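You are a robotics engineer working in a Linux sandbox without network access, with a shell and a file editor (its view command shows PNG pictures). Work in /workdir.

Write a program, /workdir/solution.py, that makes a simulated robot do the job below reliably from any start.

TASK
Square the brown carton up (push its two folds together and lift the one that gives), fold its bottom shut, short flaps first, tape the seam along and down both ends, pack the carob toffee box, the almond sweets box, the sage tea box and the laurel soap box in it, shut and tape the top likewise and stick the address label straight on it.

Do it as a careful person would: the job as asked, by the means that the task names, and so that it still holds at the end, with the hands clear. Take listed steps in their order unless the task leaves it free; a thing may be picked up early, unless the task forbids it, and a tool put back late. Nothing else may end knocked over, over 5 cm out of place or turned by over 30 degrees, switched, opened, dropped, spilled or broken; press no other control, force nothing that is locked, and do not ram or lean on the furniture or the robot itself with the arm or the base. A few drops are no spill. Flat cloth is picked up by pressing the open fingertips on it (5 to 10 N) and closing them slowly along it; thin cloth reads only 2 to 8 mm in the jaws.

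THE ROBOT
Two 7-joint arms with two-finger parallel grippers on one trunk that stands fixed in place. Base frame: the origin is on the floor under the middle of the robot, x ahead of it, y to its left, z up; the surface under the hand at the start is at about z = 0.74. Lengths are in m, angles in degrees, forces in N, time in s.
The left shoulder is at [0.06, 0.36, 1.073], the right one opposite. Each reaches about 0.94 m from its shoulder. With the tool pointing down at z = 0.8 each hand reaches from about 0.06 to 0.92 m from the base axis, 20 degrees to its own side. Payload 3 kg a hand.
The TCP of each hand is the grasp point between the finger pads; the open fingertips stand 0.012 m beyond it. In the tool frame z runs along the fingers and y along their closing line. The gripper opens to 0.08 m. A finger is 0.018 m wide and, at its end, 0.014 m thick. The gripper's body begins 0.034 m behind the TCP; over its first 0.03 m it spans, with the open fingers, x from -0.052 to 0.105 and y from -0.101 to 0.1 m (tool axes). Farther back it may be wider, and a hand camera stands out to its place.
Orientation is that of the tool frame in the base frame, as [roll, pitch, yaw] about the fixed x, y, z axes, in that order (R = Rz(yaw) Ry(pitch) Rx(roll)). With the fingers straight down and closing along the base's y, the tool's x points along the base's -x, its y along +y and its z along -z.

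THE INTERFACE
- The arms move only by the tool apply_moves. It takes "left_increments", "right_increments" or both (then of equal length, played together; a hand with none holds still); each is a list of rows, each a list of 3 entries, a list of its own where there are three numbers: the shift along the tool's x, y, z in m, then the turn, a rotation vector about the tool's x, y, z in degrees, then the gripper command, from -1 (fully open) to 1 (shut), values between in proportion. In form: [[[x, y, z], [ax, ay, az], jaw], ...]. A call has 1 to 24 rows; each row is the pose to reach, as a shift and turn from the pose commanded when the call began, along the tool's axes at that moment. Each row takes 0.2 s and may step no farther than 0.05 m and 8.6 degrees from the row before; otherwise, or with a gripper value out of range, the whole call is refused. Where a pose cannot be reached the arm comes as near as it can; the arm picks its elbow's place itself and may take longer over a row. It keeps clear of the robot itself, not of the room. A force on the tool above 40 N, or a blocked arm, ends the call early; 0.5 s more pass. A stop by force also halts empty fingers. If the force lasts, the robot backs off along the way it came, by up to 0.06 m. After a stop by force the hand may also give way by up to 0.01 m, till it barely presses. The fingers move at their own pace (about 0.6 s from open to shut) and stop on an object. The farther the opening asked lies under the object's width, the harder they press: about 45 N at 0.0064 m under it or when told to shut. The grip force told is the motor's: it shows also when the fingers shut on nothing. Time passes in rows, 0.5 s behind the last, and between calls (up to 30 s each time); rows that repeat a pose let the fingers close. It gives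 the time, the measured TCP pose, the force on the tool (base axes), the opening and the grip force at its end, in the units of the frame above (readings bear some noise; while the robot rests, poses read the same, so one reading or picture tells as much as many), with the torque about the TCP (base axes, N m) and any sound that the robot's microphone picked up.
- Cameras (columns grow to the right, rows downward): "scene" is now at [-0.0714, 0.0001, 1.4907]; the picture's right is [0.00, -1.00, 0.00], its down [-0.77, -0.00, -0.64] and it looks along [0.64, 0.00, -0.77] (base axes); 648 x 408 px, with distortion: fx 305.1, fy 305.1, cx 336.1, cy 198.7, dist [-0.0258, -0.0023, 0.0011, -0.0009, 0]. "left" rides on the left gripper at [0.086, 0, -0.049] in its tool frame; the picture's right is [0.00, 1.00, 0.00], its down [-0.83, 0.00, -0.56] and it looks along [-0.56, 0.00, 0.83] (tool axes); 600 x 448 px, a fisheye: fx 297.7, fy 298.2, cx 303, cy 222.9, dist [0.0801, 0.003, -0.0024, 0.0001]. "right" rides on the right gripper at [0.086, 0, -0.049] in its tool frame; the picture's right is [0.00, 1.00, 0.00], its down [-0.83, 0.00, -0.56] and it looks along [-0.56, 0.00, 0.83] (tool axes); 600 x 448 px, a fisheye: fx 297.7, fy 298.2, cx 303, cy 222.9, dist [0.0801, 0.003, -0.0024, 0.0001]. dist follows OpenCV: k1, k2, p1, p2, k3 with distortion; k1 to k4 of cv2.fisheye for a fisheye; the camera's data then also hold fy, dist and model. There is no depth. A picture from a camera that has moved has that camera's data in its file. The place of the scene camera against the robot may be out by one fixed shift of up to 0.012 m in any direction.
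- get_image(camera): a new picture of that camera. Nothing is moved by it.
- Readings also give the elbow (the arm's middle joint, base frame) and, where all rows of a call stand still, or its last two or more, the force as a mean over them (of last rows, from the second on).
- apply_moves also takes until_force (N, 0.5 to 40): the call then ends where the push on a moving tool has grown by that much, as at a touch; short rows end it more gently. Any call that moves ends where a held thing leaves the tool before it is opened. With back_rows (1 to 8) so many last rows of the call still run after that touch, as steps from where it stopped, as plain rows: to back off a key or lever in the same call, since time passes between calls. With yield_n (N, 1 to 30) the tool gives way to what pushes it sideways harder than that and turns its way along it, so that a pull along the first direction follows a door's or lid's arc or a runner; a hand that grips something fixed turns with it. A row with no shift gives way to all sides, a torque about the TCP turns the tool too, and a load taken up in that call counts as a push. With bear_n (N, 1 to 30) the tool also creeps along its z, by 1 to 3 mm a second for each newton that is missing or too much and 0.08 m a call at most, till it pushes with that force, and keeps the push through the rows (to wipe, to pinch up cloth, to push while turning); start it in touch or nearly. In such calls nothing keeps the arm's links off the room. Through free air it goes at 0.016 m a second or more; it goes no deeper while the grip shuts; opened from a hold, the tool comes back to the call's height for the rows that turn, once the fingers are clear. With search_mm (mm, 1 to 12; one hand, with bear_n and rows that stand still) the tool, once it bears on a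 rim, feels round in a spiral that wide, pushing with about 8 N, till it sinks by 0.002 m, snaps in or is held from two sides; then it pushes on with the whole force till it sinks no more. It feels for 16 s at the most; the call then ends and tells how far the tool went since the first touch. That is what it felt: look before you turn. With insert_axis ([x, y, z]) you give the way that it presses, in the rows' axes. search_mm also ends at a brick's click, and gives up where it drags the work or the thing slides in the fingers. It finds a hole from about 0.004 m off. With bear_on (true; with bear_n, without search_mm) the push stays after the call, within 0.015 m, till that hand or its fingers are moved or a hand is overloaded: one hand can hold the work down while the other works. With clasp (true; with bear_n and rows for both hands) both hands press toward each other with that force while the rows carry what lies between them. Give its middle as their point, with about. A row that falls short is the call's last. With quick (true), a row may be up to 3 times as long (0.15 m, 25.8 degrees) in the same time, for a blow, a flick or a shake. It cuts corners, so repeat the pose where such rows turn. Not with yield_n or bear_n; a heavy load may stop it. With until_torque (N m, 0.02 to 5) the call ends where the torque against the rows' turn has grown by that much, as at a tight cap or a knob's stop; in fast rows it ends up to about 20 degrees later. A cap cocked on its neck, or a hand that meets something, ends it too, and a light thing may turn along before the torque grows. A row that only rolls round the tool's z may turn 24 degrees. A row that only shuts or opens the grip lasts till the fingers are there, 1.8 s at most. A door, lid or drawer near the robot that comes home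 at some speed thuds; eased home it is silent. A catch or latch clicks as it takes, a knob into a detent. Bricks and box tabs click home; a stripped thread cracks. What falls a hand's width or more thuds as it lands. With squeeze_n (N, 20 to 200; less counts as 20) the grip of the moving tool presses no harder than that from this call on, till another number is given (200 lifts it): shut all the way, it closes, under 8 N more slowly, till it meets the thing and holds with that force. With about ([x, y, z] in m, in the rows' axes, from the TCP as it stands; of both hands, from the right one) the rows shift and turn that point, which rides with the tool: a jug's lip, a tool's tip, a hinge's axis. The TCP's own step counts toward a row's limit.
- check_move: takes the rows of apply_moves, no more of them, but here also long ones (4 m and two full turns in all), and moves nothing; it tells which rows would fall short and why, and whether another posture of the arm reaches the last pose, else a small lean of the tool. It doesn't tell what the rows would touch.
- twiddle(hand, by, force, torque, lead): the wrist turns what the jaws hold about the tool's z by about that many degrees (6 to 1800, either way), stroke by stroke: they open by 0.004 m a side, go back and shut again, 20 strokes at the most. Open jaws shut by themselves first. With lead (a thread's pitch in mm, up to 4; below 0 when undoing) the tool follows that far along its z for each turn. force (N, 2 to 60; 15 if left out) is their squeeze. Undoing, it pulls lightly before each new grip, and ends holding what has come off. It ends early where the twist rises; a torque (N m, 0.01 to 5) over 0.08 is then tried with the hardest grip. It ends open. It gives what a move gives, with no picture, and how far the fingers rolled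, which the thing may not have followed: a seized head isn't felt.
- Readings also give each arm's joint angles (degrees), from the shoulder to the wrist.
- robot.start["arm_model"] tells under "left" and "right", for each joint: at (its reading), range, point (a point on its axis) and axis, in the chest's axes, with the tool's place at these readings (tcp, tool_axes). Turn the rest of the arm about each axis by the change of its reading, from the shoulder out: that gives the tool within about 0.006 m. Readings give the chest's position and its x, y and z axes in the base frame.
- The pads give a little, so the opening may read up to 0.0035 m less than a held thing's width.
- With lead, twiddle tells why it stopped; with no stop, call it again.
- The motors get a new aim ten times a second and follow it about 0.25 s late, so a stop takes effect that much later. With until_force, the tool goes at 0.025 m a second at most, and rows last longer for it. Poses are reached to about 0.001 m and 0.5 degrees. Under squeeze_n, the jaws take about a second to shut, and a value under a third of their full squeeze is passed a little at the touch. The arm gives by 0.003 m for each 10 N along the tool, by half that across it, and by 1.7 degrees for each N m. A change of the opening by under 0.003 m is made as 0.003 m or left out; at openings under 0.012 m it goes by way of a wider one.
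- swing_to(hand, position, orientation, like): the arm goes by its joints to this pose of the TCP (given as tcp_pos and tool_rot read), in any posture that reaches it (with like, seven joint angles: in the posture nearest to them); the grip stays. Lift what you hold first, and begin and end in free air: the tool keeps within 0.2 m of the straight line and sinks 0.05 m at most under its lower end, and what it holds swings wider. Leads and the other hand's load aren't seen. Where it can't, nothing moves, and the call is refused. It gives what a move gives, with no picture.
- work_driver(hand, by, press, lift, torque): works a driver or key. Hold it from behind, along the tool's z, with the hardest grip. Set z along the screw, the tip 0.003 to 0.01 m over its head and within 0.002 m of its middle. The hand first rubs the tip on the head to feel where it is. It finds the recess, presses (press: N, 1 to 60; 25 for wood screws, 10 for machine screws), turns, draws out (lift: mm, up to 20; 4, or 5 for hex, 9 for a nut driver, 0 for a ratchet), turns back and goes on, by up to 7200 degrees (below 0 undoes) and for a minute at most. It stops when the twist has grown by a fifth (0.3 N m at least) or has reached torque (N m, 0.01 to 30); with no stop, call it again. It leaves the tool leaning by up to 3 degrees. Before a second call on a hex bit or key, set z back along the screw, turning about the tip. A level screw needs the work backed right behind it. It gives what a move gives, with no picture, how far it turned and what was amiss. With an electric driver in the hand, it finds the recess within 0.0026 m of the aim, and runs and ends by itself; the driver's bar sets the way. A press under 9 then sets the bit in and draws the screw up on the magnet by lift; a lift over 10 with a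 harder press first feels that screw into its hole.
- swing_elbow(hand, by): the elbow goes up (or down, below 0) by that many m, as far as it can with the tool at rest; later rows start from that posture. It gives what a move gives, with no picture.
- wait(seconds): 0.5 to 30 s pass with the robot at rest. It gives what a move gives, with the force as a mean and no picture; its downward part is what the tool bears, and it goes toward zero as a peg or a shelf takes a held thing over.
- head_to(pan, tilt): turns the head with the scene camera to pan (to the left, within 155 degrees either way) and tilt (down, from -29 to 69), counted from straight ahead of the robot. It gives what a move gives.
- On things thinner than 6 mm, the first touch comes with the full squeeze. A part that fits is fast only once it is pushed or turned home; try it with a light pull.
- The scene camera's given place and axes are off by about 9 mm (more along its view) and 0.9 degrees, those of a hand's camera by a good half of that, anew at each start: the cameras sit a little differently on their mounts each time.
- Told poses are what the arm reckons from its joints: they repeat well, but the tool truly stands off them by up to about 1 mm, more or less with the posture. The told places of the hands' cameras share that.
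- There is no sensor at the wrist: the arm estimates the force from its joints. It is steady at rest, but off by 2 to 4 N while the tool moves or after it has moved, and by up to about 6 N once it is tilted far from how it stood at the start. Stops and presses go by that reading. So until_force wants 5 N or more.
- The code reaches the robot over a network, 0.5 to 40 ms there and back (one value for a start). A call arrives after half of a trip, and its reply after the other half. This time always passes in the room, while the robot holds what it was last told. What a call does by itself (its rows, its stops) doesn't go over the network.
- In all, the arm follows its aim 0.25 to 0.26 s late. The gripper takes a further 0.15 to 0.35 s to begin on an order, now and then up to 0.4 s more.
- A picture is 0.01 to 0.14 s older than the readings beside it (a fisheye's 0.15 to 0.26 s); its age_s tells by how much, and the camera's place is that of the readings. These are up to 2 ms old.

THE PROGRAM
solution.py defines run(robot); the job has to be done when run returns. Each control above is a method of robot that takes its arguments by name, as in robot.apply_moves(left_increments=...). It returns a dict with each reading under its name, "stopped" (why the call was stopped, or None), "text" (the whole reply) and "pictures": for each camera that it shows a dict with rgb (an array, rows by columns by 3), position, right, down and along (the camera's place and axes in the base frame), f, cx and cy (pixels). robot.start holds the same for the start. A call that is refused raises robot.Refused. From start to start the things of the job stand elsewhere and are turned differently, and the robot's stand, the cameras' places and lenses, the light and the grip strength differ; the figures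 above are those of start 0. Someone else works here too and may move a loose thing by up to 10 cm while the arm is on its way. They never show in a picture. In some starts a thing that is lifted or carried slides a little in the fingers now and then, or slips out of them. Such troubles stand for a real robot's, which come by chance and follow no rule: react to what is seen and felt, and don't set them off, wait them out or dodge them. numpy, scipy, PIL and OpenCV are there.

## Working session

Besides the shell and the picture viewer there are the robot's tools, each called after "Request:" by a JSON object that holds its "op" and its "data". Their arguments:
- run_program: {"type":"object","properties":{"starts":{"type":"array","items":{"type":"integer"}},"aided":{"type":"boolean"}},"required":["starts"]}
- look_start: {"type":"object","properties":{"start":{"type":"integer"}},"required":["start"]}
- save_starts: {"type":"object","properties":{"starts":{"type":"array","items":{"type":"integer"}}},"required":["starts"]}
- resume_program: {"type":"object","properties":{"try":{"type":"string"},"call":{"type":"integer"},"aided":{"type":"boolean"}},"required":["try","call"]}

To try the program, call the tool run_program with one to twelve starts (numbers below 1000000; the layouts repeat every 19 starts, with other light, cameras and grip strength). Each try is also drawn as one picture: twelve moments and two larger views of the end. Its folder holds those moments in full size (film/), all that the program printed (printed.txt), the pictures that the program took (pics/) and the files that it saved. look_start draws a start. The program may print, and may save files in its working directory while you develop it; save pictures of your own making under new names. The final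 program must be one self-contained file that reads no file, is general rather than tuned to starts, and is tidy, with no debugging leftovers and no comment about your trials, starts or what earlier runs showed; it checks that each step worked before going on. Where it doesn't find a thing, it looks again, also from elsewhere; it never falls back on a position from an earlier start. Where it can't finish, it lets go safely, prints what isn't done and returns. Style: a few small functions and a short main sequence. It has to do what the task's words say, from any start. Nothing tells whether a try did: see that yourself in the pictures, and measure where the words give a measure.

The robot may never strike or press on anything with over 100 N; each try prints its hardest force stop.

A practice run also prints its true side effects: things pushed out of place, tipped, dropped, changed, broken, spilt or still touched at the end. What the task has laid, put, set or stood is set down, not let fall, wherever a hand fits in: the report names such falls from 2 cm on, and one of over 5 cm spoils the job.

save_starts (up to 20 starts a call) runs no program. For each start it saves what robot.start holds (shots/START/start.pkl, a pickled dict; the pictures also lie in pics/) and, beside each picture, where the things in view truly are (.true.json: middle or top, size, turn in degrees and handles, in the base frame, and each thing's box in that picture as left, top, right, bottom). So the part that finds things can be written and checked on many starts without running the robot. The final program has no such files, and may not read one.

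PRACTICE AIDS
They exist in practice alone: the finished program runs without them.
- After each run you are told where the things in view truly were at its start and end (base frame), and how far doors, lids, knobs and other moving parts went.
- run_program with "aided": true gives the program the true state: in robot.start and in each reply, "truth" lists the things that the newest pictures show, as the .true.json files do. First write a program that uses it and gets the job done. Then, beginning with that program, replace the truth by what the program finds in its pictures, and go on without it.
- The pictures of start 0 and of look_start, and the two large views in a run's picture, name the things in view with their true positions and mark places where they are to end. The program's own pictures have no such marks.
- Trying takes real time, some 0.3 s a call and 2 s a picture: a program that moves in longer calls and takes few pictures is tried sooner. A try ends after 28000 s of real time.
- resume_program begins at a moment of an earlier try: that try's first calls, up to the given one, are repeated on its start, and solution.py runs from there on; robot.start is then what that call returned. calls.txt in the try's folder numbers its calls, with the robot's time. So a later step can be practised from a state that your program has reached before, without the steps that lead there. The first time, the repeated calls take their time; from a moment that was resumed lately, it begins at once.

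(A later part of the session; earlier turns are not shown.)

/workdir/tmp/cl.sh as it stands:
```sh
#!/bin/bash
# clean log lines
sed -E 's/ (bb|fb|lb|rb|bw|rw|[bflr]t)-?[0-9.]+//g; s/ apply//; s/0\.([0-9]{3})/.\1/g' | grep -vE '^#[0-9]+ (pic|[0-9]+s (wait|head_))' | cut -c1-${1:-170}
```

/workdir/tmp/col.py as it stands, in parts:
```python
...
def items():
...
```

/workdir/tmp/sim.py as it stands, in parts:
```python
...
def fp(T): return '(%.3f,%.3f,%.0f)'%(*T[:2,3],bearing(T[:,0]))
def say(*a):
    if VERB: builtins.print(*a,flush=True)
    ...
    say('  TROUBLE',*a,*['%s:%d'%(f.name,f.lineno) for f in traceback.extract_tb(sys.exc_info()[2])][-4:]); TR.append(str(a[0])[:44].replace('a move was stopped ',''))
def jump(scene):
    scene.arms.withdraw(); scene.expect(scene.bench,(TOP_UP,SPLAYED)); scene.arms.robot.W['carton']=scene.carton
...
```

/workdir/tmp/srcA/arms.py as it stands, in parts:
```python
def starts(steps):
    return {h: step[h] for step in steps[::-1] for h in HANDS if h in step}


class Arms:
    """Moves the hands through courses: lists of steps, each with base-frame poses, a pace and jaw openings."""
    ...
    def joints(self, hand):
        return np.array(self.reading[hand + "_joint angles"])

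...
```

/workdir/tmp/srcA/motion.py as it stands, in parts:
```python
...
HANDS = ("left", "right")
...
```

Request:
{"op": "run_program", "data": {"starts": [65,66,59,62,61], "aided": true}}

```text
start 65: the program ran to its end; ended at 200 s after 123 calls; force stops 0; side effects: none; picture: runs/096_start65/film.png
truly, at the start (base frame, m): brown carton middle [0.485, -0.14, 0.742], turned -119.0 degrees; carob toffee box middle [0.36, 0.062, 0.756], turned -75.0 degrees; brown carton inside top [0.451, -0.121, 0.818], turned -119.0 degrees; almond sweets box middle [0.424, 0.171, 0.758], turned 0.0 degrees; sage tea box middle [0.429, 0.303, 0.76], turned -130.0 degrees; laurel soap box middle [0.499, 0.069, 0.755], turned -133.0 degrees; address label middle [0.605, 0.061, 0.815], turned -87.0 degrees; brown carton back top flap middle [0.485, -0.312, 0.751], turned to 0.0 degrees (shut 90.0, open 0.0); label feeder middle [0.631, 0.063, 0.777], turned -87.0 degrees; brown carton front top flap middle [0.558, -0.181, 0.742], turned to 0.0 degrees (shut 90.0, open 0.0); brown carton left top flap middle [0.567, -0.157, 0.748], turned to 0.0 degrees (shut 90.0, open 0.0); brown carton back wall middle [0.412, -0.271, 0.751], turned to 178.0 degrees (shut 90.0, open 0.0); red tape gun middle [0.54, -0.532, 0.769], turned -4.0 degrees; brown carton left wall middle [0.497, -0.118, 0.748], turned to 2.0 degrees (shut 90.0, open 0.0); brown carton back bottom flap middle [0.339, -0.23, 0.751], turned to 0.0 degrees (shut 90.0, open 0.0); leaflet middle [0.81, -0.104, 0.873], turned -91.0 degrees
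truly, at the end (base frame, m): brown carton middle [0.438, -0.16, 0.742], turned -78.0 degrees; carob toffee box middle [0.561, 0.26, 0.756], turned -180.0 degrees; brown carton inside top [0.399, -0.168, 0.818], turned -78.0 degrees; almond sweets box middle [0.424, 0.171, 0.758], turned 0.0 degrees; sage tea box middle [0.429, 0.303, 0.76], turned -130.0 degrees; laurel soap box middle [0.539, 0.381, 0.755], turned 179.0 degrees; address label middle [0.605, 0.061, 0.815], turned -87.0 degrees; red tape gun middle [0.54, -0.532, 0.769], turned -4.0 degrees; brown carton right wall middle [0.474, -0.332, 0.744], turned to 2.0 degrees (shut 90.0, open 0.0); brown carton right bottom flap middle [0.396, -0.348, 0.744], turned to -0.0 degrees (shut 90.0, open 0.0); brown carton back wall middle [0.469, -0.307, 0.751], turned to 178.0 degrees (shut 90.0, open 0.0); brown carton back bottom flap middle [0.387, -0.324, 0.751], turned to 0.0 degrees (shut 90.0, open 0.0); brown carton right top flap middle [0.553, -0.315, 0.744], turned to -0.0 degrees (shut 90.0, open 0.0); brown carton back top flap middle [0.551, -0.289, 0.751], turned to 0.0 degrees (shut 90.0, open 0.0)
truly, parts that move: brown carton back top flap turns from 90 (shut) to 0 (open) degrees: 0 at the start, 0 to 0 on the way, 0 at the end; brown carton front top flap turns from 90 (shut) to 0 (open) degrees: 0 at the start, 0 to 0 on the way, 0 at the end; brown carton left top flap turns from 90 (shut) to 0 (open) degrees: 0 at the start, 0 to 0 on the way, 0 at the end; brown carton back wall turns from 90 (shut) to 0 (open) degrees: 178 at the start, 178 to 178 on the way, 178 at the end; brown carton left wall turns from 90 (shut) to 0 (open) degrees: 2 at the start, 2 to 2 on the way, 2 at the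 end; brown carton back bottom flap turns from 90 (shut) to 0 (open) degrees: 0 at the start, 0 to 0 on the way, 0 at the end; brown carton front bottom flap turns from 90 (shut) to 0 (open) degrees: 0 at the start, 0 to 0 on the way, 0 at the end; brown carton left bottom flap turns from 90 (shut) to 0 (open) degrees: 0 at the start, 0 to 0 on the way, 0 at the end
DONE []

start 66: the program ran to its end; ended at 355 s after 204 calls; force stops 0; side effects: none; picture: runs/096_start66/film.png
truly, at the start (base frame, m): brown carton middle [0.385, -0.112, 0.742], turned -72.0 degrees; carob toffee box middle [0.375, 0.104, 0.756], turned 130.0 degrees; brown carton inside top [0.348, -0.124, 0.818], turned -72.0 degrees; almond sweets box middle [0.346, 0.261, 0.758], turned -72.0 degrees; sage tea box middle [0.552, 0.095, 0.76], turned 80.0 degrees; laurel soap box middle [0.452, 0.247, 0.755], turned 108.0 degrees; address label middle [0.586, 0.231, 0.815], turned -101.0 degrees; label feeder middle [0.612, 0.226, 0.777], turned -101.0 degrees; brown carton back top flap middle [0.512, -0.227, 0.751], turned to 0.0 degrees (shut 90.0, open 0.0); brown carton back wall middle [0.433, -0.254, 0.751], turned to 178.0 degrees (shut 90.0, open 0.0); brown carton front top flap middle [0.465, -0.085, 0.742], turned to 0.0 degrees (shut 90.0, open 0.0); brown carton left top flap middle [0.453, -0.063, 0.748], turned to 0.0 degrees (shut 90.0, open 0.0); leaflet middle [0.817, -0.207, 0.873], turned -88.0 degrees; red tape gun middle [0.498, -0.414, 0.769], turned 27.0 degrees; brown carton left wall middle [0.377, -0.088, 0.748], turned to 2.0 degrees (shut 90.0, open 0.0); brown carton back bottom flap middle [0.353, -0.28, 0.751], turned to 0.0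 degrees (shut 90.0, open 0.0)
truly, at the end (base frame, m): brown carton middle [0.421, -0.026, 0.742], turned -85.0 degrees; carob toffee box middle [0.479, 0.381, 0.756], turned -180.0 degrees; brown carton inside top [0.381, -0.03, 0.818], turned -85.0 degrees; almond sweets box middle [0.74, 0.361, 0.758], turned 180.0 degrees; sage tea box middle [0.618, 0.421, 0.76], turned 0.0 degrees; laurel soap box middle [0.32, 0.301, 0.755], turned -179.0 degrees; address label middle [0.586, 0.231, 0.815], turned -101.0 degrees; red tape gun middle [0.498, -0.414, 0.769], turned 27.0 degrees
truly, parts that move: brown carton back top flap turns from 90 (shut) to 0 (open) degrees: 0 at the start, 0 to 0 on the way, 0 at the end; brown carton back wall turns from 90 (shut) to 0 (open) degrees: 178 at the start, 178 to 178 on the way, 178 at the end; brown carton front top flap turns from 90 (shut) to 0 (open) degrees: 0 at the start, 0 to 0 on the way, 0 at the end; brown carton left top flap turns from 90 (shut) to 0 (open) degrees: 0 at the start, 0 to 0 on the way, 0 at the end; brown carton left wall turns from 90 (shut) to 0 (open) degrees: 2 at the start, 2 to 2 on the way, 2 at the end; brown carton back bottom flap turns from 90 (shut) to 0 (open) degrees: 0 at the start, 0 to 0 on the way, 0 at the end; brown carton left bottom flap turns from 90 (shut) to 0 (open) degrees: 0 at the start, 0 to 0 on the way, 0 at the end; brown carton front bottom flap turns from 90 (shut) to 0 (open) degrees: 0 at the start, 0 to 0.1 on the way, 0.1 at the end
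DONE ['a move was stopped (stopped in row 11 (left hand): the force', 'a move was stopped (stopped in row 5 (left hand): the held t', 'a move was stopped (stopped in row 14 (right hand): the held']

start 59: the program ran to its end; ended at 244 s after 145 calls; force stops 0; side effects: none; picture: runs/096_start59/film.png
truly, at the start (base frame, m): brown carton middle [0.405, -0.175, 0.742], turned -90.0 degrees; carob toffee box middle [0.333, -0.025, 0.756], turned -179.0 degrees; brown carton inside top [0.365, -0.175, 0.818], turned -90.0 degrees; almond sweets box middle [0.368, 0.108, 0.758], turned 166.0 degrees; sage tea box middle [0.503, -0.034, 0.76], turned -175.0 degrees; laurel soap box middle [0.39, 0.211, 0.755], turned 57.0 degrees; address label middle [0.535, 0.08, 0.815], turned -90.0 degrees; label feeder middle [0.561, 0.08, 0.777], turned -90.0 degrees; leaflet middle [0.809, -0.25, 0.873], turned -90.0 degrees; brown carton back top flap middle [0.489, -0.325, 0.751], turned to 0.0 degrees (shut 90.0, open 0.0); brown carton back wall middle [0.405, -0.325, 0.751], turned to 178.0 degrees (shut 90.0, open 0.0); brown carton front top flap middle [0.489, -0.175, 0.742], turned to 0.0 degrees (shut 90.0, open 0.0); brown carton left top flap middle [0.485, -0.15, 0.748], turned to 0.0 degrees (shut 90.0, open 0.0); red tape gun middle [0.444, -0.556, 0.769], turned 10.0 degrees; brown carton left wall middle [0.405, -0.15, 0.748], turned to 2.0 degrees (shut 90.0, open 0.0); brown carton back bottom flap middle [0.321, -0.325, 0.751], turned to 0.0 degrees (shut 90.0, open 0.0)
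truly, at the end (base frame, m): brown carton middle [0.381, -0.161, 0.742], turned -77.0 degrees; carob toffee box middle [0.662, 0.261, 0.756], turned 180.0 degrees; brown carton inside top [0.343, -0.169, 0.819], turned -77.0 degrees; almond sweets box middle [0.521, 0.28, 0.758], turned -180.0 degrees; sage tea box middle [0.62, 0.379, 0.76], turned -180.0 degrees; laurel soap box middle [0.39, 0.211, 0.755], turned 57.0 degrees; address label middle [0.535, 0.08, 0.815], turned -90.0 degrees; red tape gun middle [0.444, -0.556, 0.769], turned 10.0 degrees; brown carton right wall middle [0.419, -0.332, 0.744], turned to 2.0 degrees (shut 90.0, open 0.0); brown carton right top flap middle [0.497, -0.314, 0.744], turned to -0.0 degrees (shut 90.0, open 0.0); brown carton back wall middle [0.414, -0.307, 0.751], turned to 178.0 degrees (shut 90.0, open 0.0); brown carton back top flap middle [0.496, -0.289, 0.751], turned to 0.2 degrees (shut 90.0, open 0.0)
truly, parts that move: brown carton back top flap turns from 90 (shut) to 0 (open) degrees: 0 at the start, 0 to 0.2 on the way, 0.2 at the end; brown carton back wall turns from 90 (shut) to 0 (open) degrees: 178 at the start, 178 to 178 on the way, 178 at the end; brown carton front top flap turns from 90 (shut) to 0 (open) degrees: 0 at the start, 0 to 0 on the way, 0 at the end; brown carton left top flap turns from 90 (shut) to 0 (open) degrees: 0 at the start, 0 to 0 on the way, 0 at the end; brown carton left wall turns from 90 (shut) to 0 (open) degrees: 2 at the start, 2 to 2 on the way, 2 at the end; brown carton back bottom flap turns from 90 (shut) to 0 (open) degrees: 0 at the start, 0 to 0 on the way, 0 at the end; brown carton left bottom flap turns from 90 (shut) to 0 (open) degrees: 0 at the start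, 0 to 0.4 on the way, 0.4 at the end; brown carton front bottom flap turns from 90 (shut) to 0 (open) degrees: 0 at the start, 0 to 0 on the way, -0 at the end
DONE []

start 62: the program ran to its end; ended at 205 s after 122 calls; force stops 0; side effects: none; picture: runs/096_start62/film.png
truly, at the start (base frame, m): brown carton middle [0.362, -0.209, 0.742], turned -68.0 degrees; carob toffee box middle [0.306, 0.054, 0.756], turned 44.0 degrees; brown carton inside top [0.326, -0.223, 0.818], turned -68.0 degrees; almond sweets box middle [0.49, 0.23, 0.758], turned 71.0 degrees; sage tea box middle [0.429, -0.015, 0.76], turned 95.0 degrees; laurel soap box middle [0.456, 0.093, 0.755], turned 122.0 degrees; address label middle [0.593, 0.069, 0.815], turned -79.0 degrees; brown carton back top flap middle [0.496, -0.316, 0.751], turned to 0.0 degrees (shut 90.0, open 0.0); brown carton back wall middle [0.419, -0.348, 0.751], turned to 178.0 degrees (shut 90.0, open 0.0); label feeder middle [0.619, 0.074, 0.777], turned -79.0 degrees; brown carton front top flap middle [0.44, -0.177, 0.742], turned to 0.0 degrees (shut 90.0, open 0.0); brown carton back bottom flap middle [0.341, -0.379, 0.751], turned to 0.0 degrees (shut 90.0, open 0.0); brown carton left top flap middle [0.427, -0.155, 0.748], turned to 0.0 degrees (shut 90.0, open 0.0); brown carton left wall middle [0.353, -0.185, 0.748], turned to 2.0 degrees (shut 90.0, open 0.0); brown carton front bottom flap middle [0.285, -0.24, 0.742], turned to 0.0 degrees (shut 90.0, open 0.0); brown carton left bottom flap middle [0.279, -0.215, 0.748], turned to 0.0 degrees (shut 90.0, open 0.0)
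truly, at the end (base frame, m): brown carton middle [0.419, -0.131, 0.742], turned -78.0 degrees; carob toffee box middle [0.44, 0.36, 0.756], turned -180.0 degrees; brown carton inside top [0.381, -0.139, 0.818], turned -78.0 degrees; almond sweets box middle [0.49, 0.23, 0.758], turned 71.0 degrees; sage tea box middle [0.581, 0.34, 0.76], turned 0.0 degrees; laurel soap box middle [0.444, 0.12, 0.755], turned 117.0 degrees; address label middle [0.593, 0.069, 0.815], turned -79.0 degrees; red tape gun middle [0.459, -0.529, 0.769], turned 6.0 degrees; brown carton right wall middle [0.456, -0.302, 0.744], turned to 2.0 degrees (shut 90.0, open 0.0); brown carton right bottom flap middle [0.378, -0.319, 0.744], turned to -0.0 degrees (shut 90.0, open 0.0)
truly, parts that move: brown carton back top flap turns from 90 (shut) to 0 (open) degrees: 0 at the start, 0 to 0 on the way, 0 at the end; brown carton back wall turns from 90 (shut) to 0 (open) degrees: 178 at the start, 178 to 178 on the way, 178 at the end; brown carton front top flap turns from 90 (shut) to 0 (open) degrees: 0 at the start, 0 to 0 on the way, 0 at the end; brown carton back bottom flap turns from 90 (shut) to 0 (open) degrees: 0 at the start, 0 to 0 on the way, 0 at the end; brown carton left top flap turns from 90 (shut) to 0 (open) degrees: 0 at the start, 0 to 0 on the way, 0 at the end; brown carton left wall turns from 90 (shut) to 0 (open) degrees: 2 at the start, 2 to 2 on the way, 2 at the end; brown carton front bottom flap turns from 90 (shut) to 0 (open) degrees: 0 at the start, 0 to 0.1 on the way, 0.1 at the end; brown carton left bottom flap turns from 90 (shut) to 0 (open) degrees: 0 at the start, 0 to 0 on the way, 0 at the end
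DONE []

start 61: the program ran to its end; ended at 175 s after 108 calls; force stops 0; side effects: none; picture: runs/096_start61/film.png
truly, at the start (base frame, m): brown carton middle [0.405, -0.125, 0.742], turned -90.0 degrees; carob toffee box middle [0.296, 0.278, 0.756], turned 166.0 degrees; brown carton inside top [0.365, -0.125, 0.818], turned -90.0 degrees; almond sweets box middle [0.301, 0.123, 0.758], turned -172.0 degrees; sage tea box middle [0.426, 0.055, 0.76], turned -107.0 degrees; laurel soap box middle [0.419, 0.171, 0.755], turned 22.0 degrees; address label middle [0.535, 0.13, 0.815], turned -90.0 degrees; label feeder middle [0.561, 0.13, 0.777], turned -90.0 degrees; brown carton back top flap middle [0.489, -0.275, 0.751], turned to 0.0 degrees (shut 90.0, open 0.0); brown carton back wall middle [0.405, -0.275, 0.751], turned to 178.0 degrees (shut 90.0, open 0.0); leaflet middle [0.809, -0.2, 0.873], turned -90.0 degrees; brown carton front top flap middle [0.489, -0.125, 0.742], turned to 0.0 degrees (shut 90.0, open 0.0); red tape gun middle [0.444, -0.506, 0.769], turned 10.0 degrees; brown carton left top flap middle [0.485, -0.1, 0.748], turned to 0.0 degrees (shut 90.0, open 0.0); brown carton back bottom flap middle [0.321, -0.275, 0.751], turned to 0.0 degrees (shut 90.0, open 0.0); brown carton left wall middle [0.405, -0.1, 0.748], turned to 2.0 degrees (shut 90.0, open 0.0)
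truly, at the end (base frame, m): brown carton middle [0.399, -0.132, 0.742], turned -78.0 degrees; carob toffee box middle [0.296, 0.278, 0.756], turned 166.0 degrees; brown carton inside top [0.36, -0.14, 0.818], turned -78.0 degrees; almond sweets box middle [0.443, 0.3, 0.758], turned 180.0 degrees; sage tea box middle [0.618, -0.06, 0.76], turned 180.0 degrees; laurel soap box middle [0.419, 0.171, 0.755], turned 22.0 degrees; address label middle [0.535, 0.13, 0.815], turned -90.0 degrees; red tape gun middle [0.444, -0.506, 0.769], turned 10.0 degrees; brown carton right wall middle [0.436, -0.303, 0.744], turned to 2.0 degrees (shut 90.0, open 0.0)
truly, parts that move: brown carton back top flap turns from 90 (shut) to 0 (open) degrees: 0 at the start, 0 to 0.3 on the way, 0.3 at the end; brown carton back wall turns from 90 (shut) to 0 (open) degrees: 178 at the start, 178 to 178 on the way, 178 at the end; brown carton front top flap turns from 90 (shut) to 0 (open) degrees: 0 at the start, 0 to 0.1 on the way, 0.1 at the end; brown carton left top flap turns from 90 (shut) to 0 (open) degrees: 0 at the start, 0 to 0 on the way, 0 at the end; brown carton back bottom flap turns from 90 (shut) to 0 (open) degrees: 0 at the start, 0 to 0 on the way, 0 at the end; brown carton left wall turns from 90 (shut) to 0 (open) degrees: 2 at the start, 2 to 2 on the way, 2 at the end; brown carton front bottom flap turns from 90 (shut) to 0 (open) degrees: 0 at the start, 0 to 0 on the way, 0 at the end; brown carton left bottom flap turns from 90 (shut) to 0 (open) degrees: 0 at the start, 0 to 0.4 on the way, 0.4 at the end
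DONE []
```

```bash
cd /workdir && grep -n "FAILED" -B8 -A3 runs/096_start66/log.txt | sh tmp/cl.sh 150 | head -48; echo; for r in 65 59 62; do grep " w0 " runs/096_start$r/log.txt | grep "apply L\[0\.[0-9]* -*0\.[0-9]* 0\.7" | sh tmp/cl.sh 70; done; cat tmp/s1.txt tmp/s2.txt | cut -c1-220
```

```text
87-#52 84s L[.374 .102 .863] F[0.4 -0.5 1.2] w80 lw2.0
88-#53 85s wait L[.375 .102 .863] F[1.0 -0.5 0.9] w80 R[.480 -.460 1.159] F[0.6 -0.4 1.8] w0 lw2.0
89-  ready 0 / 1 3.62 l0r0 0s
90-#54 pic left lw2.0
91-  note carob  (.375,.103,130) err[-0 -1] 0.3
92-#55 86s L[.375 .102 .863] F[1.6 -0.9 0.5] w80 lw2.0
93-#56 87s L[.375 .103 .823] F[1.0 -0.3 1.0] w80 lw2.0
94-#57 90s L[.376 .103 .784] F[1.3 -0.2 3.3] w80 lw2.0 stopped in row 11 (left hand): the force on the tool changed by as much as was asked; the comma
95:  FAILED a move was stopped (stopped in row 11 (left hand): the force on the tool changed by as much as was asked; the commanded pose now lies on t
96-a move was stopped (stopped in row 11 (left hand): the force on the tool changed by as much as was asked; the commanded pose now lies on the row's 
97-#58 93s L[.375 .103 .893] F[1.5 -0.4 -0.1] w80 lw2.0
98-#59 95s R[.480 -.460 1.159] F[0.8 -0.8 0.3] w30 lw2.0
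--
112-  ready 0 / 1 3.63 l0r0 0s
113-#68 pic left lw2.0
114-  note carob  (.438,.125,129) err[-0 -1] 0.3
115-#69 110s L[.437 .125 .863] F[0.0 0.5 0.6] w80 lw2.0
116-#70 111s L[.438 .125 .823] F[0.2 0.2 1.3] w80 lw2.0
117-#71 114s L[.438 .125 .773] F[1.0 -1.1 0.9] w80 lw2.0
118-#72 116s L[.438 .125 .773] F[0.5 -1.3 1.4] w49 lw2.0
119-#73 118s L[.437 .125 .813] F[1.7 -1.3 1.1] w41 lw2.0 stopped in row 5 (left hand): the held thing left the tool; the commanded pose is now the mea
120:  FAILED a move was stopped (stopped in row 5 (left hand): the held thing left the tool; the commanded pose is now the measured one) clear_boxes:1
121-a move was stopped (stopped in row 5 (left hand): the held thing left the tool; the commanded pose is now the measured one)
122-#74 120s L[.437 .126 .893] F[1.2 -1.3 -0.6] w0 lw2.0
123-#75 121s R[.480 -.510 1.160] F[-0.4 -0.6 1.1] w30 lw2.0
--
179-  note almond (.345,.261,108) err[-1 -0] 0.3
180-#119 199s R[.344 .261 .867] F[-0.7 -0.6 1.8] w78 lw2.0
181-#120 200s R[.343 .261 .827] F[1.5 0.3 0.5] w78 lw2.0
182-#121 203s R[.344 .262 .777] F[0.1 0.2 0.7] w78 lw2.0
183-#122 205s R[.344 .262 .777] F[-0.2 0.6 0.5] w51 lw2.0
184-#123 207s R[.344 .261 .816] F[0.0 -0.2 0.4] w51 lw2.0
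185-#124 209s R[.344 .261 .970] F[-0.7 1.0 0.3] w51 lw2.0
186-#125 213s R[.400 .120 .970] F[0.4 0.7 1.0] w46 lw2.0 heard: thud stopped in row 14 (right hand): the held thing left the tool; the commanded pose 
187:  FAILED a move was stopped (stopped in row 14 (right hand): the held thing left the tool; the commanded pose is now the measured one) put_on_tabl
188-a move was stopped (stopped in row 14 (right hand): the held thing left the tool; the commanded pose is now the measured one)
189-#126 216s L[.620 .420 1.010] F[1.1 -0.6 1.1] w78 lw2.0
190-#127 218s R[.400 .120 1.050] F[-0.5 -0.3 -0.3] w0 lw2.0

#77 125s L[.537 .115 .768] F[-2.0 -0.9 0.6] w0 lw2.0
#78 127s L[.500 .074 .768] F[-2.0 0.6 0.0] w0 lw2.0
#95 160s L[.485 .033 .768] F[0.7 0.4 -1.2] w0 lw2.0
#96 163s L[.469 .058 .767] F[0.0 0.6 -0.8] w0 lw2.0
19 ok t204 cpu23 n0 k6 {'(slip)': 2} 
20 ok t300 cpu35 n2 k8 {'(slip)': 5} 
21 ok t277 cpu37 n2 k7  
22 ok t270 cpu37 n1 k7  
23 ok t230 cpu24 n1 k6  
24 ok t242 cpu25 n1 k7 {'(slip)': 2} 
25 ok t141 cpu21 n0 k5 {'(slip)': 2} 
26 ok t238 cpu29 n0 k6 {'(slip)': 2} 
27 ok t233 cpu29 n1 k6  
28 NOT PACKED t434 cpu38 n3 k11 {'(slip)': 3} 
29 ok t226 cpu27 n0 k7 {'(slip)': 1} 
30 ok t253 cpu35 n0 k7 {'there is no room for the almond sweets box': 1} 
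31 ok t211 cpu28 n0 k6 {'(slip)': 1} 
32 ok t326 cpu31 n2 k10 {'(slip)': 6} ['near left 0.33']
33 ok t279 cpu29 n1 k8 {'(slip)': 2} 
34 ok t199 cpu23 n0 k6  
35 ok t246 cpu25 n1 k5  
69 ok t273 cpu30 n1 k6  
70 ok t307 cpu31 n0 k7 {'(slip)': 3} 
71 ok t226 cpu61 n1 k5  
72 ok t205 cpu27 n0 k6  
73 ok t423 cpu39 n2 k11 {'(slip)': 6} 
74 ok t317 cpu34 n3 k7 {'(slip)': 2} 
75 ok t259 cpu28 n1 k7 {'(slip)': 2} 
76 ok t210 cpu25 n0 k7 {'the arms find no way to their next place': 2} 
77 ok t308 cpu36 n0 k10 {'(slip)': 4} 
78 ok t331 cpu34 n0 k10 {'(slip)': 5} 
79 ok t212 cpu24 n0 k6  
80 ok t275 cpu29 n2 k7 {'the arms find no way to their next place': 1} 
81 ok t276 cpu28 n2 k7 {'(slip)': 2} 
82 ok t252 cpu28 n0 k7 {'(slip)': 2} 
83 ok t267 cpu29 n0 k8 {'(slip)': 1} 
```

```bash
cd /workdir && export OMP_NUM_THREADS=1; python3 tmp/sim.py b 28 28 v | cut -c1-200 | tail -32; sleep 420; cat tmp/s1.txt tmp/s2.txt | awk '$1>35' | sed -E "s/\{'\(slip\)': [0-9]+\}//" | grep -v "ok t[0-9]* cpu[0-9]* n[0-3] k[0-9]* *$" | cut -c1-220; cat tmp/s1.txt tmp/s2.txt | wc -l
```

```text
{'leaflet': '(0.735,-0.213,3)', 'label': '(0.587,0.233,-10)', 'tape gun': '(0.501,-0.419,26)', 'carob toffee box': '(0.373,0.103,132)', 'almond sweets box': '(0.343,0.260,109)', 'sage tea box': '(0.55
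STEP look_around 
STEP choose_places 
STEP lay_out (0.460,-0.100,-143)
  > take_box carob toffee box (0.374,0.103,132) (0.440,0.380,180)
   someone moves carob toffee box (0.440,0.381,-180) (0.345,0.396,-179)
  > nudge_box carob toffee box (0.346,0.396,1)
   someone moves carob toffee box (0.345,0.396,-179) (0.423,0.380,-177)
  > nudge_box carob toffee box (0.530,0.378,1)
  > take_box sage tea box (0.552,0.095,80) (0.600,0.440,180)
  > take_box almond sweets box (0.344,0.262,109) (0.640,0.020,180)
   slip almond sweets box (0.343,0.265,108)
  TROUBLE a move was stopped (slip) park_box:117 new:151 take_box:108 play:71
  > take_box almond sweets box (0.343,0.266,108) (0.340,0.340,180)
  > nudge_box laurel soap box (0.451,0.248,107)
  > take_box laurel soap box (0.400,0.230,110) (0.440,0.240,180)
  > take_box laurel soap box (0.441,0.242,0) (0.740,0.360,180)
STEP jump (0.460,-0.100,-143)
STEP pack (0.460,-0.100,-143)
  > take_box carob toffee box (0.475,0.377,1) (0.426,-0.126,37)
  > take_box almond sweets box (0.341,0.340,-0) (0.426,-0.126,37)
   slip almond sweets box (0.524,-0.490,-2)
  > take_box sage tea box (0.601,0.442,-0) (0.494,-0.074,-143)
   slip sage tea box (0.532,0.110,17)
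  TROUBLE a move was stopped (slip) ready:122 <genexpr>:122 enter:147 play:71
  > take_box sage tea box (0.532,0.110,17) (0.494,-0.074,-143)
  > take_box laurel soap box (0.743,0.361,-0) (0.494,-0.074,-143)
   slip laurel soap box (0.495,-0.074,37)
  TROUBLE a move was stopped (slip) insist:44 pack_box:384 set_down:11 play:71
STEP recentre (0.460,-0.100,-143)
28 NOT PACKED t434 cpu43 n3 k11 {'(slip)': 3} 
45 FAIL pack t185 cpu87 n7 k3 {'(slip)': 1, 'there is no room to push the almond sweets b': 6} 
46 ok t180 cpu24 n0 k5  ['near left 0.31']
47 FAIL pack t183 cpu29 n8 k2 {'there is no room to push the almond sweets b': 7} 
76 ok t210 cpu25 n0 k7 {'the arms find no way to their next place': 2} 
80 ok t275 cpu29 n2 k7 {'the arms find no way to their next place': 1} 
86 ok t289 cpu35 n3 k6 {'the arms find no way to their next place': 1} 
87 ok t374 cpu39 n1 k11 {'(slip)': 5, 'the arms find no way to their next place': 1} ['over edge']
89 ok t268 cpu31 n2 k6 {'the arms find no way to their next place': 1, '(slip)': 3} 
92 FAIL pack t196 cpu46 n7 k3 {'(slip)': 1, 'there is no room to push the carob toffee bo': 7} 
94 ok t220 cpu28 n0 k6 {'the arms find no way to their next place': 1} ['HIT arms in pack']
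95 ok t255 cpu25 n0 k9 {'(slip)': 3, 'the arms find no way to their next place': 2} 
96 ok t251 cpu31 n1 k7 {'the arms find no way to their next place': 1} 
58
```

```bash
cd /workdir && export OMP_NUM_THREADS=1; pkill -f sim.py; (for s in 45 47 92; do python3 tmp/sim.py b $s $s v | cut -c1-330 | uniq | head -16; done > tmp/s3.txt &  for s in 76 80 94 96; do python3 tmp/sim.py b $s $s v | cut -c1-150 | grep -B2 -A2 "no way\|HIT" | head -12; done > tmp/s4.txt; wait); cat tmp/s3.txt tmp/s4.txt
```

```text
{'leaflet': '(0.789,-0.229,0)', 'label': '(0.607,0.101,3)', 'tape gun': '(0.502,-0.544,12)', 'carob toffee box': '(0.497,0.034,131)', 'almond sweets box': '(0.542,0.271,-160)', 'sage tea box': '(0.409,0.253,-135)', 'laurel soap box': '(0.488,0.169,135)'} (0.412,-0.167,-16) [0.286 0.456 0.   ]
STEP look_around 
STEP choose_places 
STEP lay_out (0.460,-0.160,-137)
  > nudge_box carob toffee box (0.498,0.035,131)
  > take_box carob toffee box (0.455,0.002,125) (0.460,0.380,180)
STEP jump (0.460,-0.160,-137)
STEP pack (0.460,-0.160,-137)
  > take_box carob toffee box (0.461,0.379,-0) (0.429,-0.189,43)
  > take_box almond sweets box (0.541,0.270,-160) (0.429,-0.189,43)
   slip almond sweets box (0.521,0.092,-152)
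  TROUBLE a move was stopped (slip) ready:122 <genexpr>:122 enter:147 play:71
  > nudge_box almond sweets box (0.521,0.091,-152)
  TROUBLE there is no room to push the almond sweets box free new:151 nudge_box:59 choose_nudge:264 first_workable:114
  > nudge_box almond sweets box (0.521,0.091,-152)
  TROUBLE there is no room to push the almond sweets box free new:151 nudge_box:59 choose_nudge:264 first_workable:114
{'leaflet': '(0.753,-0.272,7)', 'label': '(0.628,0.168,-8)', 'tape gun': '(0.501,-0.466,19)', 'carob toffee box': '(0.473,0.203,145)', 'almond sweets box': '(0.655,0.035,-174)', 'sage tea box': '(0.405,0.078,-26)', 'laurel soap box': '(0.641,0.321,-69)'} (0.384,-0.219,8) [0.311 0.505 0.   ]
STEP look_around 
STEP choose_places 
STEP lay_out (0.460,-0.140,-143)
  > take_box sage tea box (0.406,0.078,-26) (0.460,0.340,180)
   someone moves sage tea box (0.459,0.340,0) (0.455,0.423,19)
STEP jump (0.460,-0.140,-143)
STEP pack (0.460,-0.140,-143)
  > take_box carob toffee box (0.472,0.204,145) (0.426,-0.166,37)
  > nudge_box almond sweets box (0.655,0.036,-174)
  > nudge_box almond sweets box (0.763,0.049,-173)
  TROUBLE there is no room to push the almond sweets box free new:151 nudge_box:59 choose_nudge:264 first_workable:114
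  > nudge_box almond sweets box (0.763,0.049,-173)
  TROUBLE there is no room to push the almond sweets box free new:151 nudge_box:59 choose_nudge:264 first_workable:114
  > nudge_box almond sweets box (0.763,0.049,-173)
  TROUBLE there is no room to push the almond sweets box free new:151 nudge_box:59 choose_nudge:264 first_workable:114
{'leaflet': '(0.695,-0.166,8)', 'label': '(0.535,0.214,23)', 'tape gun': '(0.633,-0.531,-15)', 'carob toffee box': '(0.648,0.082,18)', 'almond sweets box': '(0.386,0.325,-140)', 'sage tea box': '(0.530,0.033,130)', 'laurel soap box': '(0.415,0.016,179)'} (0.448,-0.229,19) [0.29  0.495 0.   ]
STEP look_around 
STEP choose_places 
STEP lay_out (0.460,-0.220,-143)
  > take_box laurel soap box (0.416,0.015,179) (0.400,0.180,180)
  > take_box sage tea box (0.531,0.032,130) (0.500,0.400,180)
   slip sage tea box (0.525,0.070,131)
  TROUBLE a move was stopped (slip) ready:122 <genexpr>:122 enter:147 play:71
  > take_box sage tea box (0.523,0.069,-49) (0.500,0.400,180)
STEP jump (0.460,-0.220,-143)
STEP pack (0.460,-0.220,-143)
  > nudge_box carob toffee box (0.649,0.081,18)
  TROUBLE there is no room to push the carob toffee box free new:151 nudge_box:59 choose_nudge:264 first_workable:114
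  > nudge_box carob toffee box (0.649,0.081,18)
  TROUBLE there is no room to push the carob toffee box free new:151 nudge_box:59 choose_nudge:264 first_workable:114
  > nudge_box carob toffee box (0.649,0.081,18)
  > take_box almond sweets box (0.500,0.219,-12) (0.429,-0.209,43)
  > take_box sage tea box (0.521,0.339,0) (0.491,-0.151,-137)
  TROUBLE the arms find no way to their next place take_box:103 at_thing:153 approach:142 ready:126
  > take_box sage tea box (0.521,0.339,0) (0.491,-0.151,-137)
  TROUBLE the arms find no way to their next place take_box:103 at_thing:153 approach:142 ready:126
  > take_box sage tea box (0.521,0.339,0) (0.491,-0.151,-137)
  > take_box laurel soap box (0.675,0.223,96) (0.491,-0.151,-137)
STEP recentre (0.460,-0.180,-137)
76 ok t210 cpu25 n0 k7 {'the arms find no way to their next place': 2} 
  > take_box sage tea box (0.427,0.056,-47) (0.600,0.380,180)
   someone moves sage tea box (0.426,0.056,-47) (0.485,-0.021,-29)
  TROUBLE the arms find no way to their next place take_box:103 at_thing:153 approach:142 ready:126
  > nudge_box sage tea box (0.486,-0.020,-29)
  > take_box sage tea box (0.414,0.014,-22) (0.600,0.380,180)
--
  > take_box laurel soap box (0.500,0.222,73) (0.494,-0.154,-143)
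STEP recentre (0.460,-0.180,-143)
80 ok t275 cpu29 n2 k7 {'the arms find no way to their next place': 1} 
  > take_box carob toffee box (0.411,0.272,19) (0.426,-0.186,37)
  > take_box almond sweets box (0.502,0.428,-18) (0.426,-0.186,37)
  TROUBLE the arms find no way to their next place take_box:103 at_thing:153 approach:142 ready:126
  > take_box almond sweets box (0.502,0.428,-18) (0.426,-0.186,37)
  > take_box sage tea box (0.517,0.209,-9) (0.494,-0.134,-143)
   ! HIT arms in pack
   ! HIT arms in pack
   ! HIT arms in pack
   ! HIT arms in pack
  > take_box laurel soap box (0.589,0.325,42) (0.494,-0.134,-143)
STEP recentre (0.460,-0.160,-143)
94 ok t220 cpu27 n0 k6 {'the arms find no way to their next place': 1} ['HIT arms in pack']
  > take_box sage tea box (0.590,0.167,-15) (0.472,-0.211,-137)
   someone moves sage tea box (0.592,0.166,-15) (0.669,0.108,-9)
  TROUBLE the arms find no way to their next place take_box:103 at_thing:153 approach:142 ready:126
  > nudge_box sage tea box (0.668,0.109,-9)
  > take_box sage tea box (0.562,0.125,-10) (0.472,-0.211,-137)
  > take_box laurel soap box (0.515,0.224,2) (0.472,-0.211,-137)
STEP recentre (0.440,-0.240,-137)
96 ok t251 cpu32 n1 k7 {'the arms find no way to their next place': 1} 
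```

```bash
cd /workdir && export OMP_NUM_THREADS=1; cat >> tmp/sim.py <<'E'
E
python3 - <<'E'
s=open('/workdir/tmp/sim.py').read()
if 'DEEP' not in s:
    s=s.replace("def jump(scene):","""if os.environ.get('DEEP'):
    _p,_w,_e=Arms.plan,Arms.withdraw,Arms.enter
    def plan(s,steps,*a,**k):
        o=_p(s,steps,*a,**k); say('      plan %.2f'%o[0],''.join(h[0]+str(min(int(kind),2)) for h,kind,q in o[1]),{h[0]:fp(T) for h,T in starts(steps).items()},len(steps),traceback.extract_stack()[-2].name); return o
    def wd(s,*a): _w(s,*a); say('      withdraw',*[fp(s.aimed[h])+str(s.joints(h).round().astype(int)) for h in HANDS])
    def en(s,h,T,kind,q):
        o=_e(s,h,T,kind,q); say('      enter',h,kind,o,q.round().astype(int),s.joints(h).round().astype(int)); return o
    Arms.plan,Arms.withdraw,Arms.enter=plan,wd,en
def jump(scene):""")
    open('/workdir/tmp/sim.py','w').write(s)
E
(DEEP=1 python3 tmp/sim.py b 76 76 v > tmp/s3.txt & DEEP=1 python3 tmp/sim.py b 94 94 v > tmp/s4.txt; wait); grep -B28 -m1 "no way" tmp/s3.txt | cut -c1-170; echo; grep -B12 -m1 "HIT" tmp/s4.txt | cut -c1-170
```

```text
      plan -2.35 l2r0 {'l': '(0.500,0.219,-12)'} 9 easy
      plan -2.35 l2r0 {'l': '(0.500,0.219,168)'} 9 easy
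      plan 3.11 r2l0 {'r': '(0.500,0.219,-12)'} 9 easy
      plan -1.47 r2l0 {'r': '(0.500,0.219,168)'} 9 easy
      plan 3.11 r2l0 {'r': '(0.500,0.219,-12)'} 9 ready
      enter right 8 True [  46   21    8   81   -3   79 -114] [  48   45    6   82   -6   53 -112]
      plan 3.44 l0r0 {'r': '(0.498,0.220,-12)'} 9 poised
      plan 3.41 r0l0 {'r': '(0.429,-0.209,43)'} 3 ready
      enter right 0 True [  28   -8    4  144    1   44 -179] [  24  -17   -2  154   -1   43 -200]
      plan 3.54 l0r0 {'r': '(0.429,-0.209,43)'} 3 poised
  > take_box sage tea box (0.521,0.339,0) (0.491,-0.151,-137)
      plan -36.42 l2r0 {'l': '(0.521,0.339,0)'} 9 easy
      plan -1.38 l2r0 {'l': '(0.521,0.339,-180)'} 9 easy
      withdraw (0.480,0.510,134)[ 36 -34 -48 131 -22  71 -47] (0.429,-0.209,43)[  24  -29   -2  138   -1   71 -200]
      plan -1.47 l2r0 {'l': '(0.491,-0.151,-137)'} 3 take_box
      plan 3.41 r2l0 {'r': '(0.491,-0.151,-137)'} 3 take_box
      plan -22.40 l0r1 {'r': '(0.521,0.339,0)'} 6 ready
      plan -20.11 r2l0 {'r': '(0.521,0.339,-180)'} 6 ready
      withdraw (0.480,0.510,134)[ 36 -34 -48 131 -22  71 -47] (0.429,-0.209,43)[  24  -29   -2  138   -1   71 -200]
      plan -22.35 l0r1 {'r': '(0.521,0.339,0)'} 6 ready
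      plan -20.06 r2l0 {'r': '(0.521,0.339,-180)'} 6 ready
      withdraw (0.500,0.410,134)[ 40 -31 -40 130 -17  72 -38] (0.429,-0.209,43)[  24  -29   -2  138   -1   71 -200]
      plan -22.30 l0r1 {'r': '(0.521,0.339,0)'} 6 ready
      plan -20.01 r2l0 {'r': '(0.521,0.339,-180)'} 6 ready
      withdraw (0.520,0.310,134)[ 46 -25 -34 122 -11  75 -30] (0.474,-0.260,43)[  22  -24   -7  131   -3   73 -207]
      plan -22.25 l0r1 {'r': '(0.521,0.339,0)'} 6 ready
      plan -19.96 r2l0 {'r': '(0.521,0.339,-180)'} 6 ready
      withdraw (0.540,0.210,134)[ 51 -15 -30 106  -5  82 -24] (0.540,-0.210,43)[  23  -11   -6  109   -1   82 -205]
  TROUBLE the arms find no way to their next place take_box:103 at_thing:153 approach:142 ready:126

      plan 3.30 l2r0 {'l': '(0.502,0.428,-18)'} 9 ready
      plan 3.57 l0r0 {'l': '(0.502,0.428,162)'} 9 ready
      enter left 0 True [-32  -7  21 146   6  41 -58] [-33   6  23 148  -5  27 -23]
      plan 3.60 l0r0 {'l': '(0.502,0.431,162)'} 9 poised
      plan 3.25 l0r0 {'l': '(0.426,-0.186,37)'} 3 ready
      enter left 0 True [ -1  15  49 122 -15  50 -59] [ 15  34  49  99 -29  61 -69]
      plan 3.53 l0r0 {'l': '(0.426,-0.186,37)'} 3 poised
  > take_box sage tea box (0.517,0.209,-9) (0.494,-0.134,-143)
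      plan -47.13 l2r0 {'l': '(0.517,0.209,-9)'} 9 easy
      plan -0.11 l0r0 {'l': '(0.517,0.209,171)'} 9 easy
      plan -2.24 r2l0 {'r': '(0.517,0.209,-9)'} 9 easy
      plan -2.30 r2l0 {'r': '(0.517,0.209,171)'} 9 easy
   ! HIT arms in pack
```

```bash
cd /workdir; ls; wc -l src/*
```

```text
__pycache__
exp
last.sh
lg.sh
mk.sh
mkfinal.sh
pics
pics.sh
runs
shots
solution.py
src
start0
tmp
   178 src/arms.py
   146 src/camera.py
    57 src/dev.py
    68 src/devrun.py
   427 src/job.py
   278 src/layout.py
    12 src/main.py
   105 src/motion.py
   138 src/reach.py
   153 src/scene.py
   164 src/sight.py
   288 src/strokes.py
  2014 total
```

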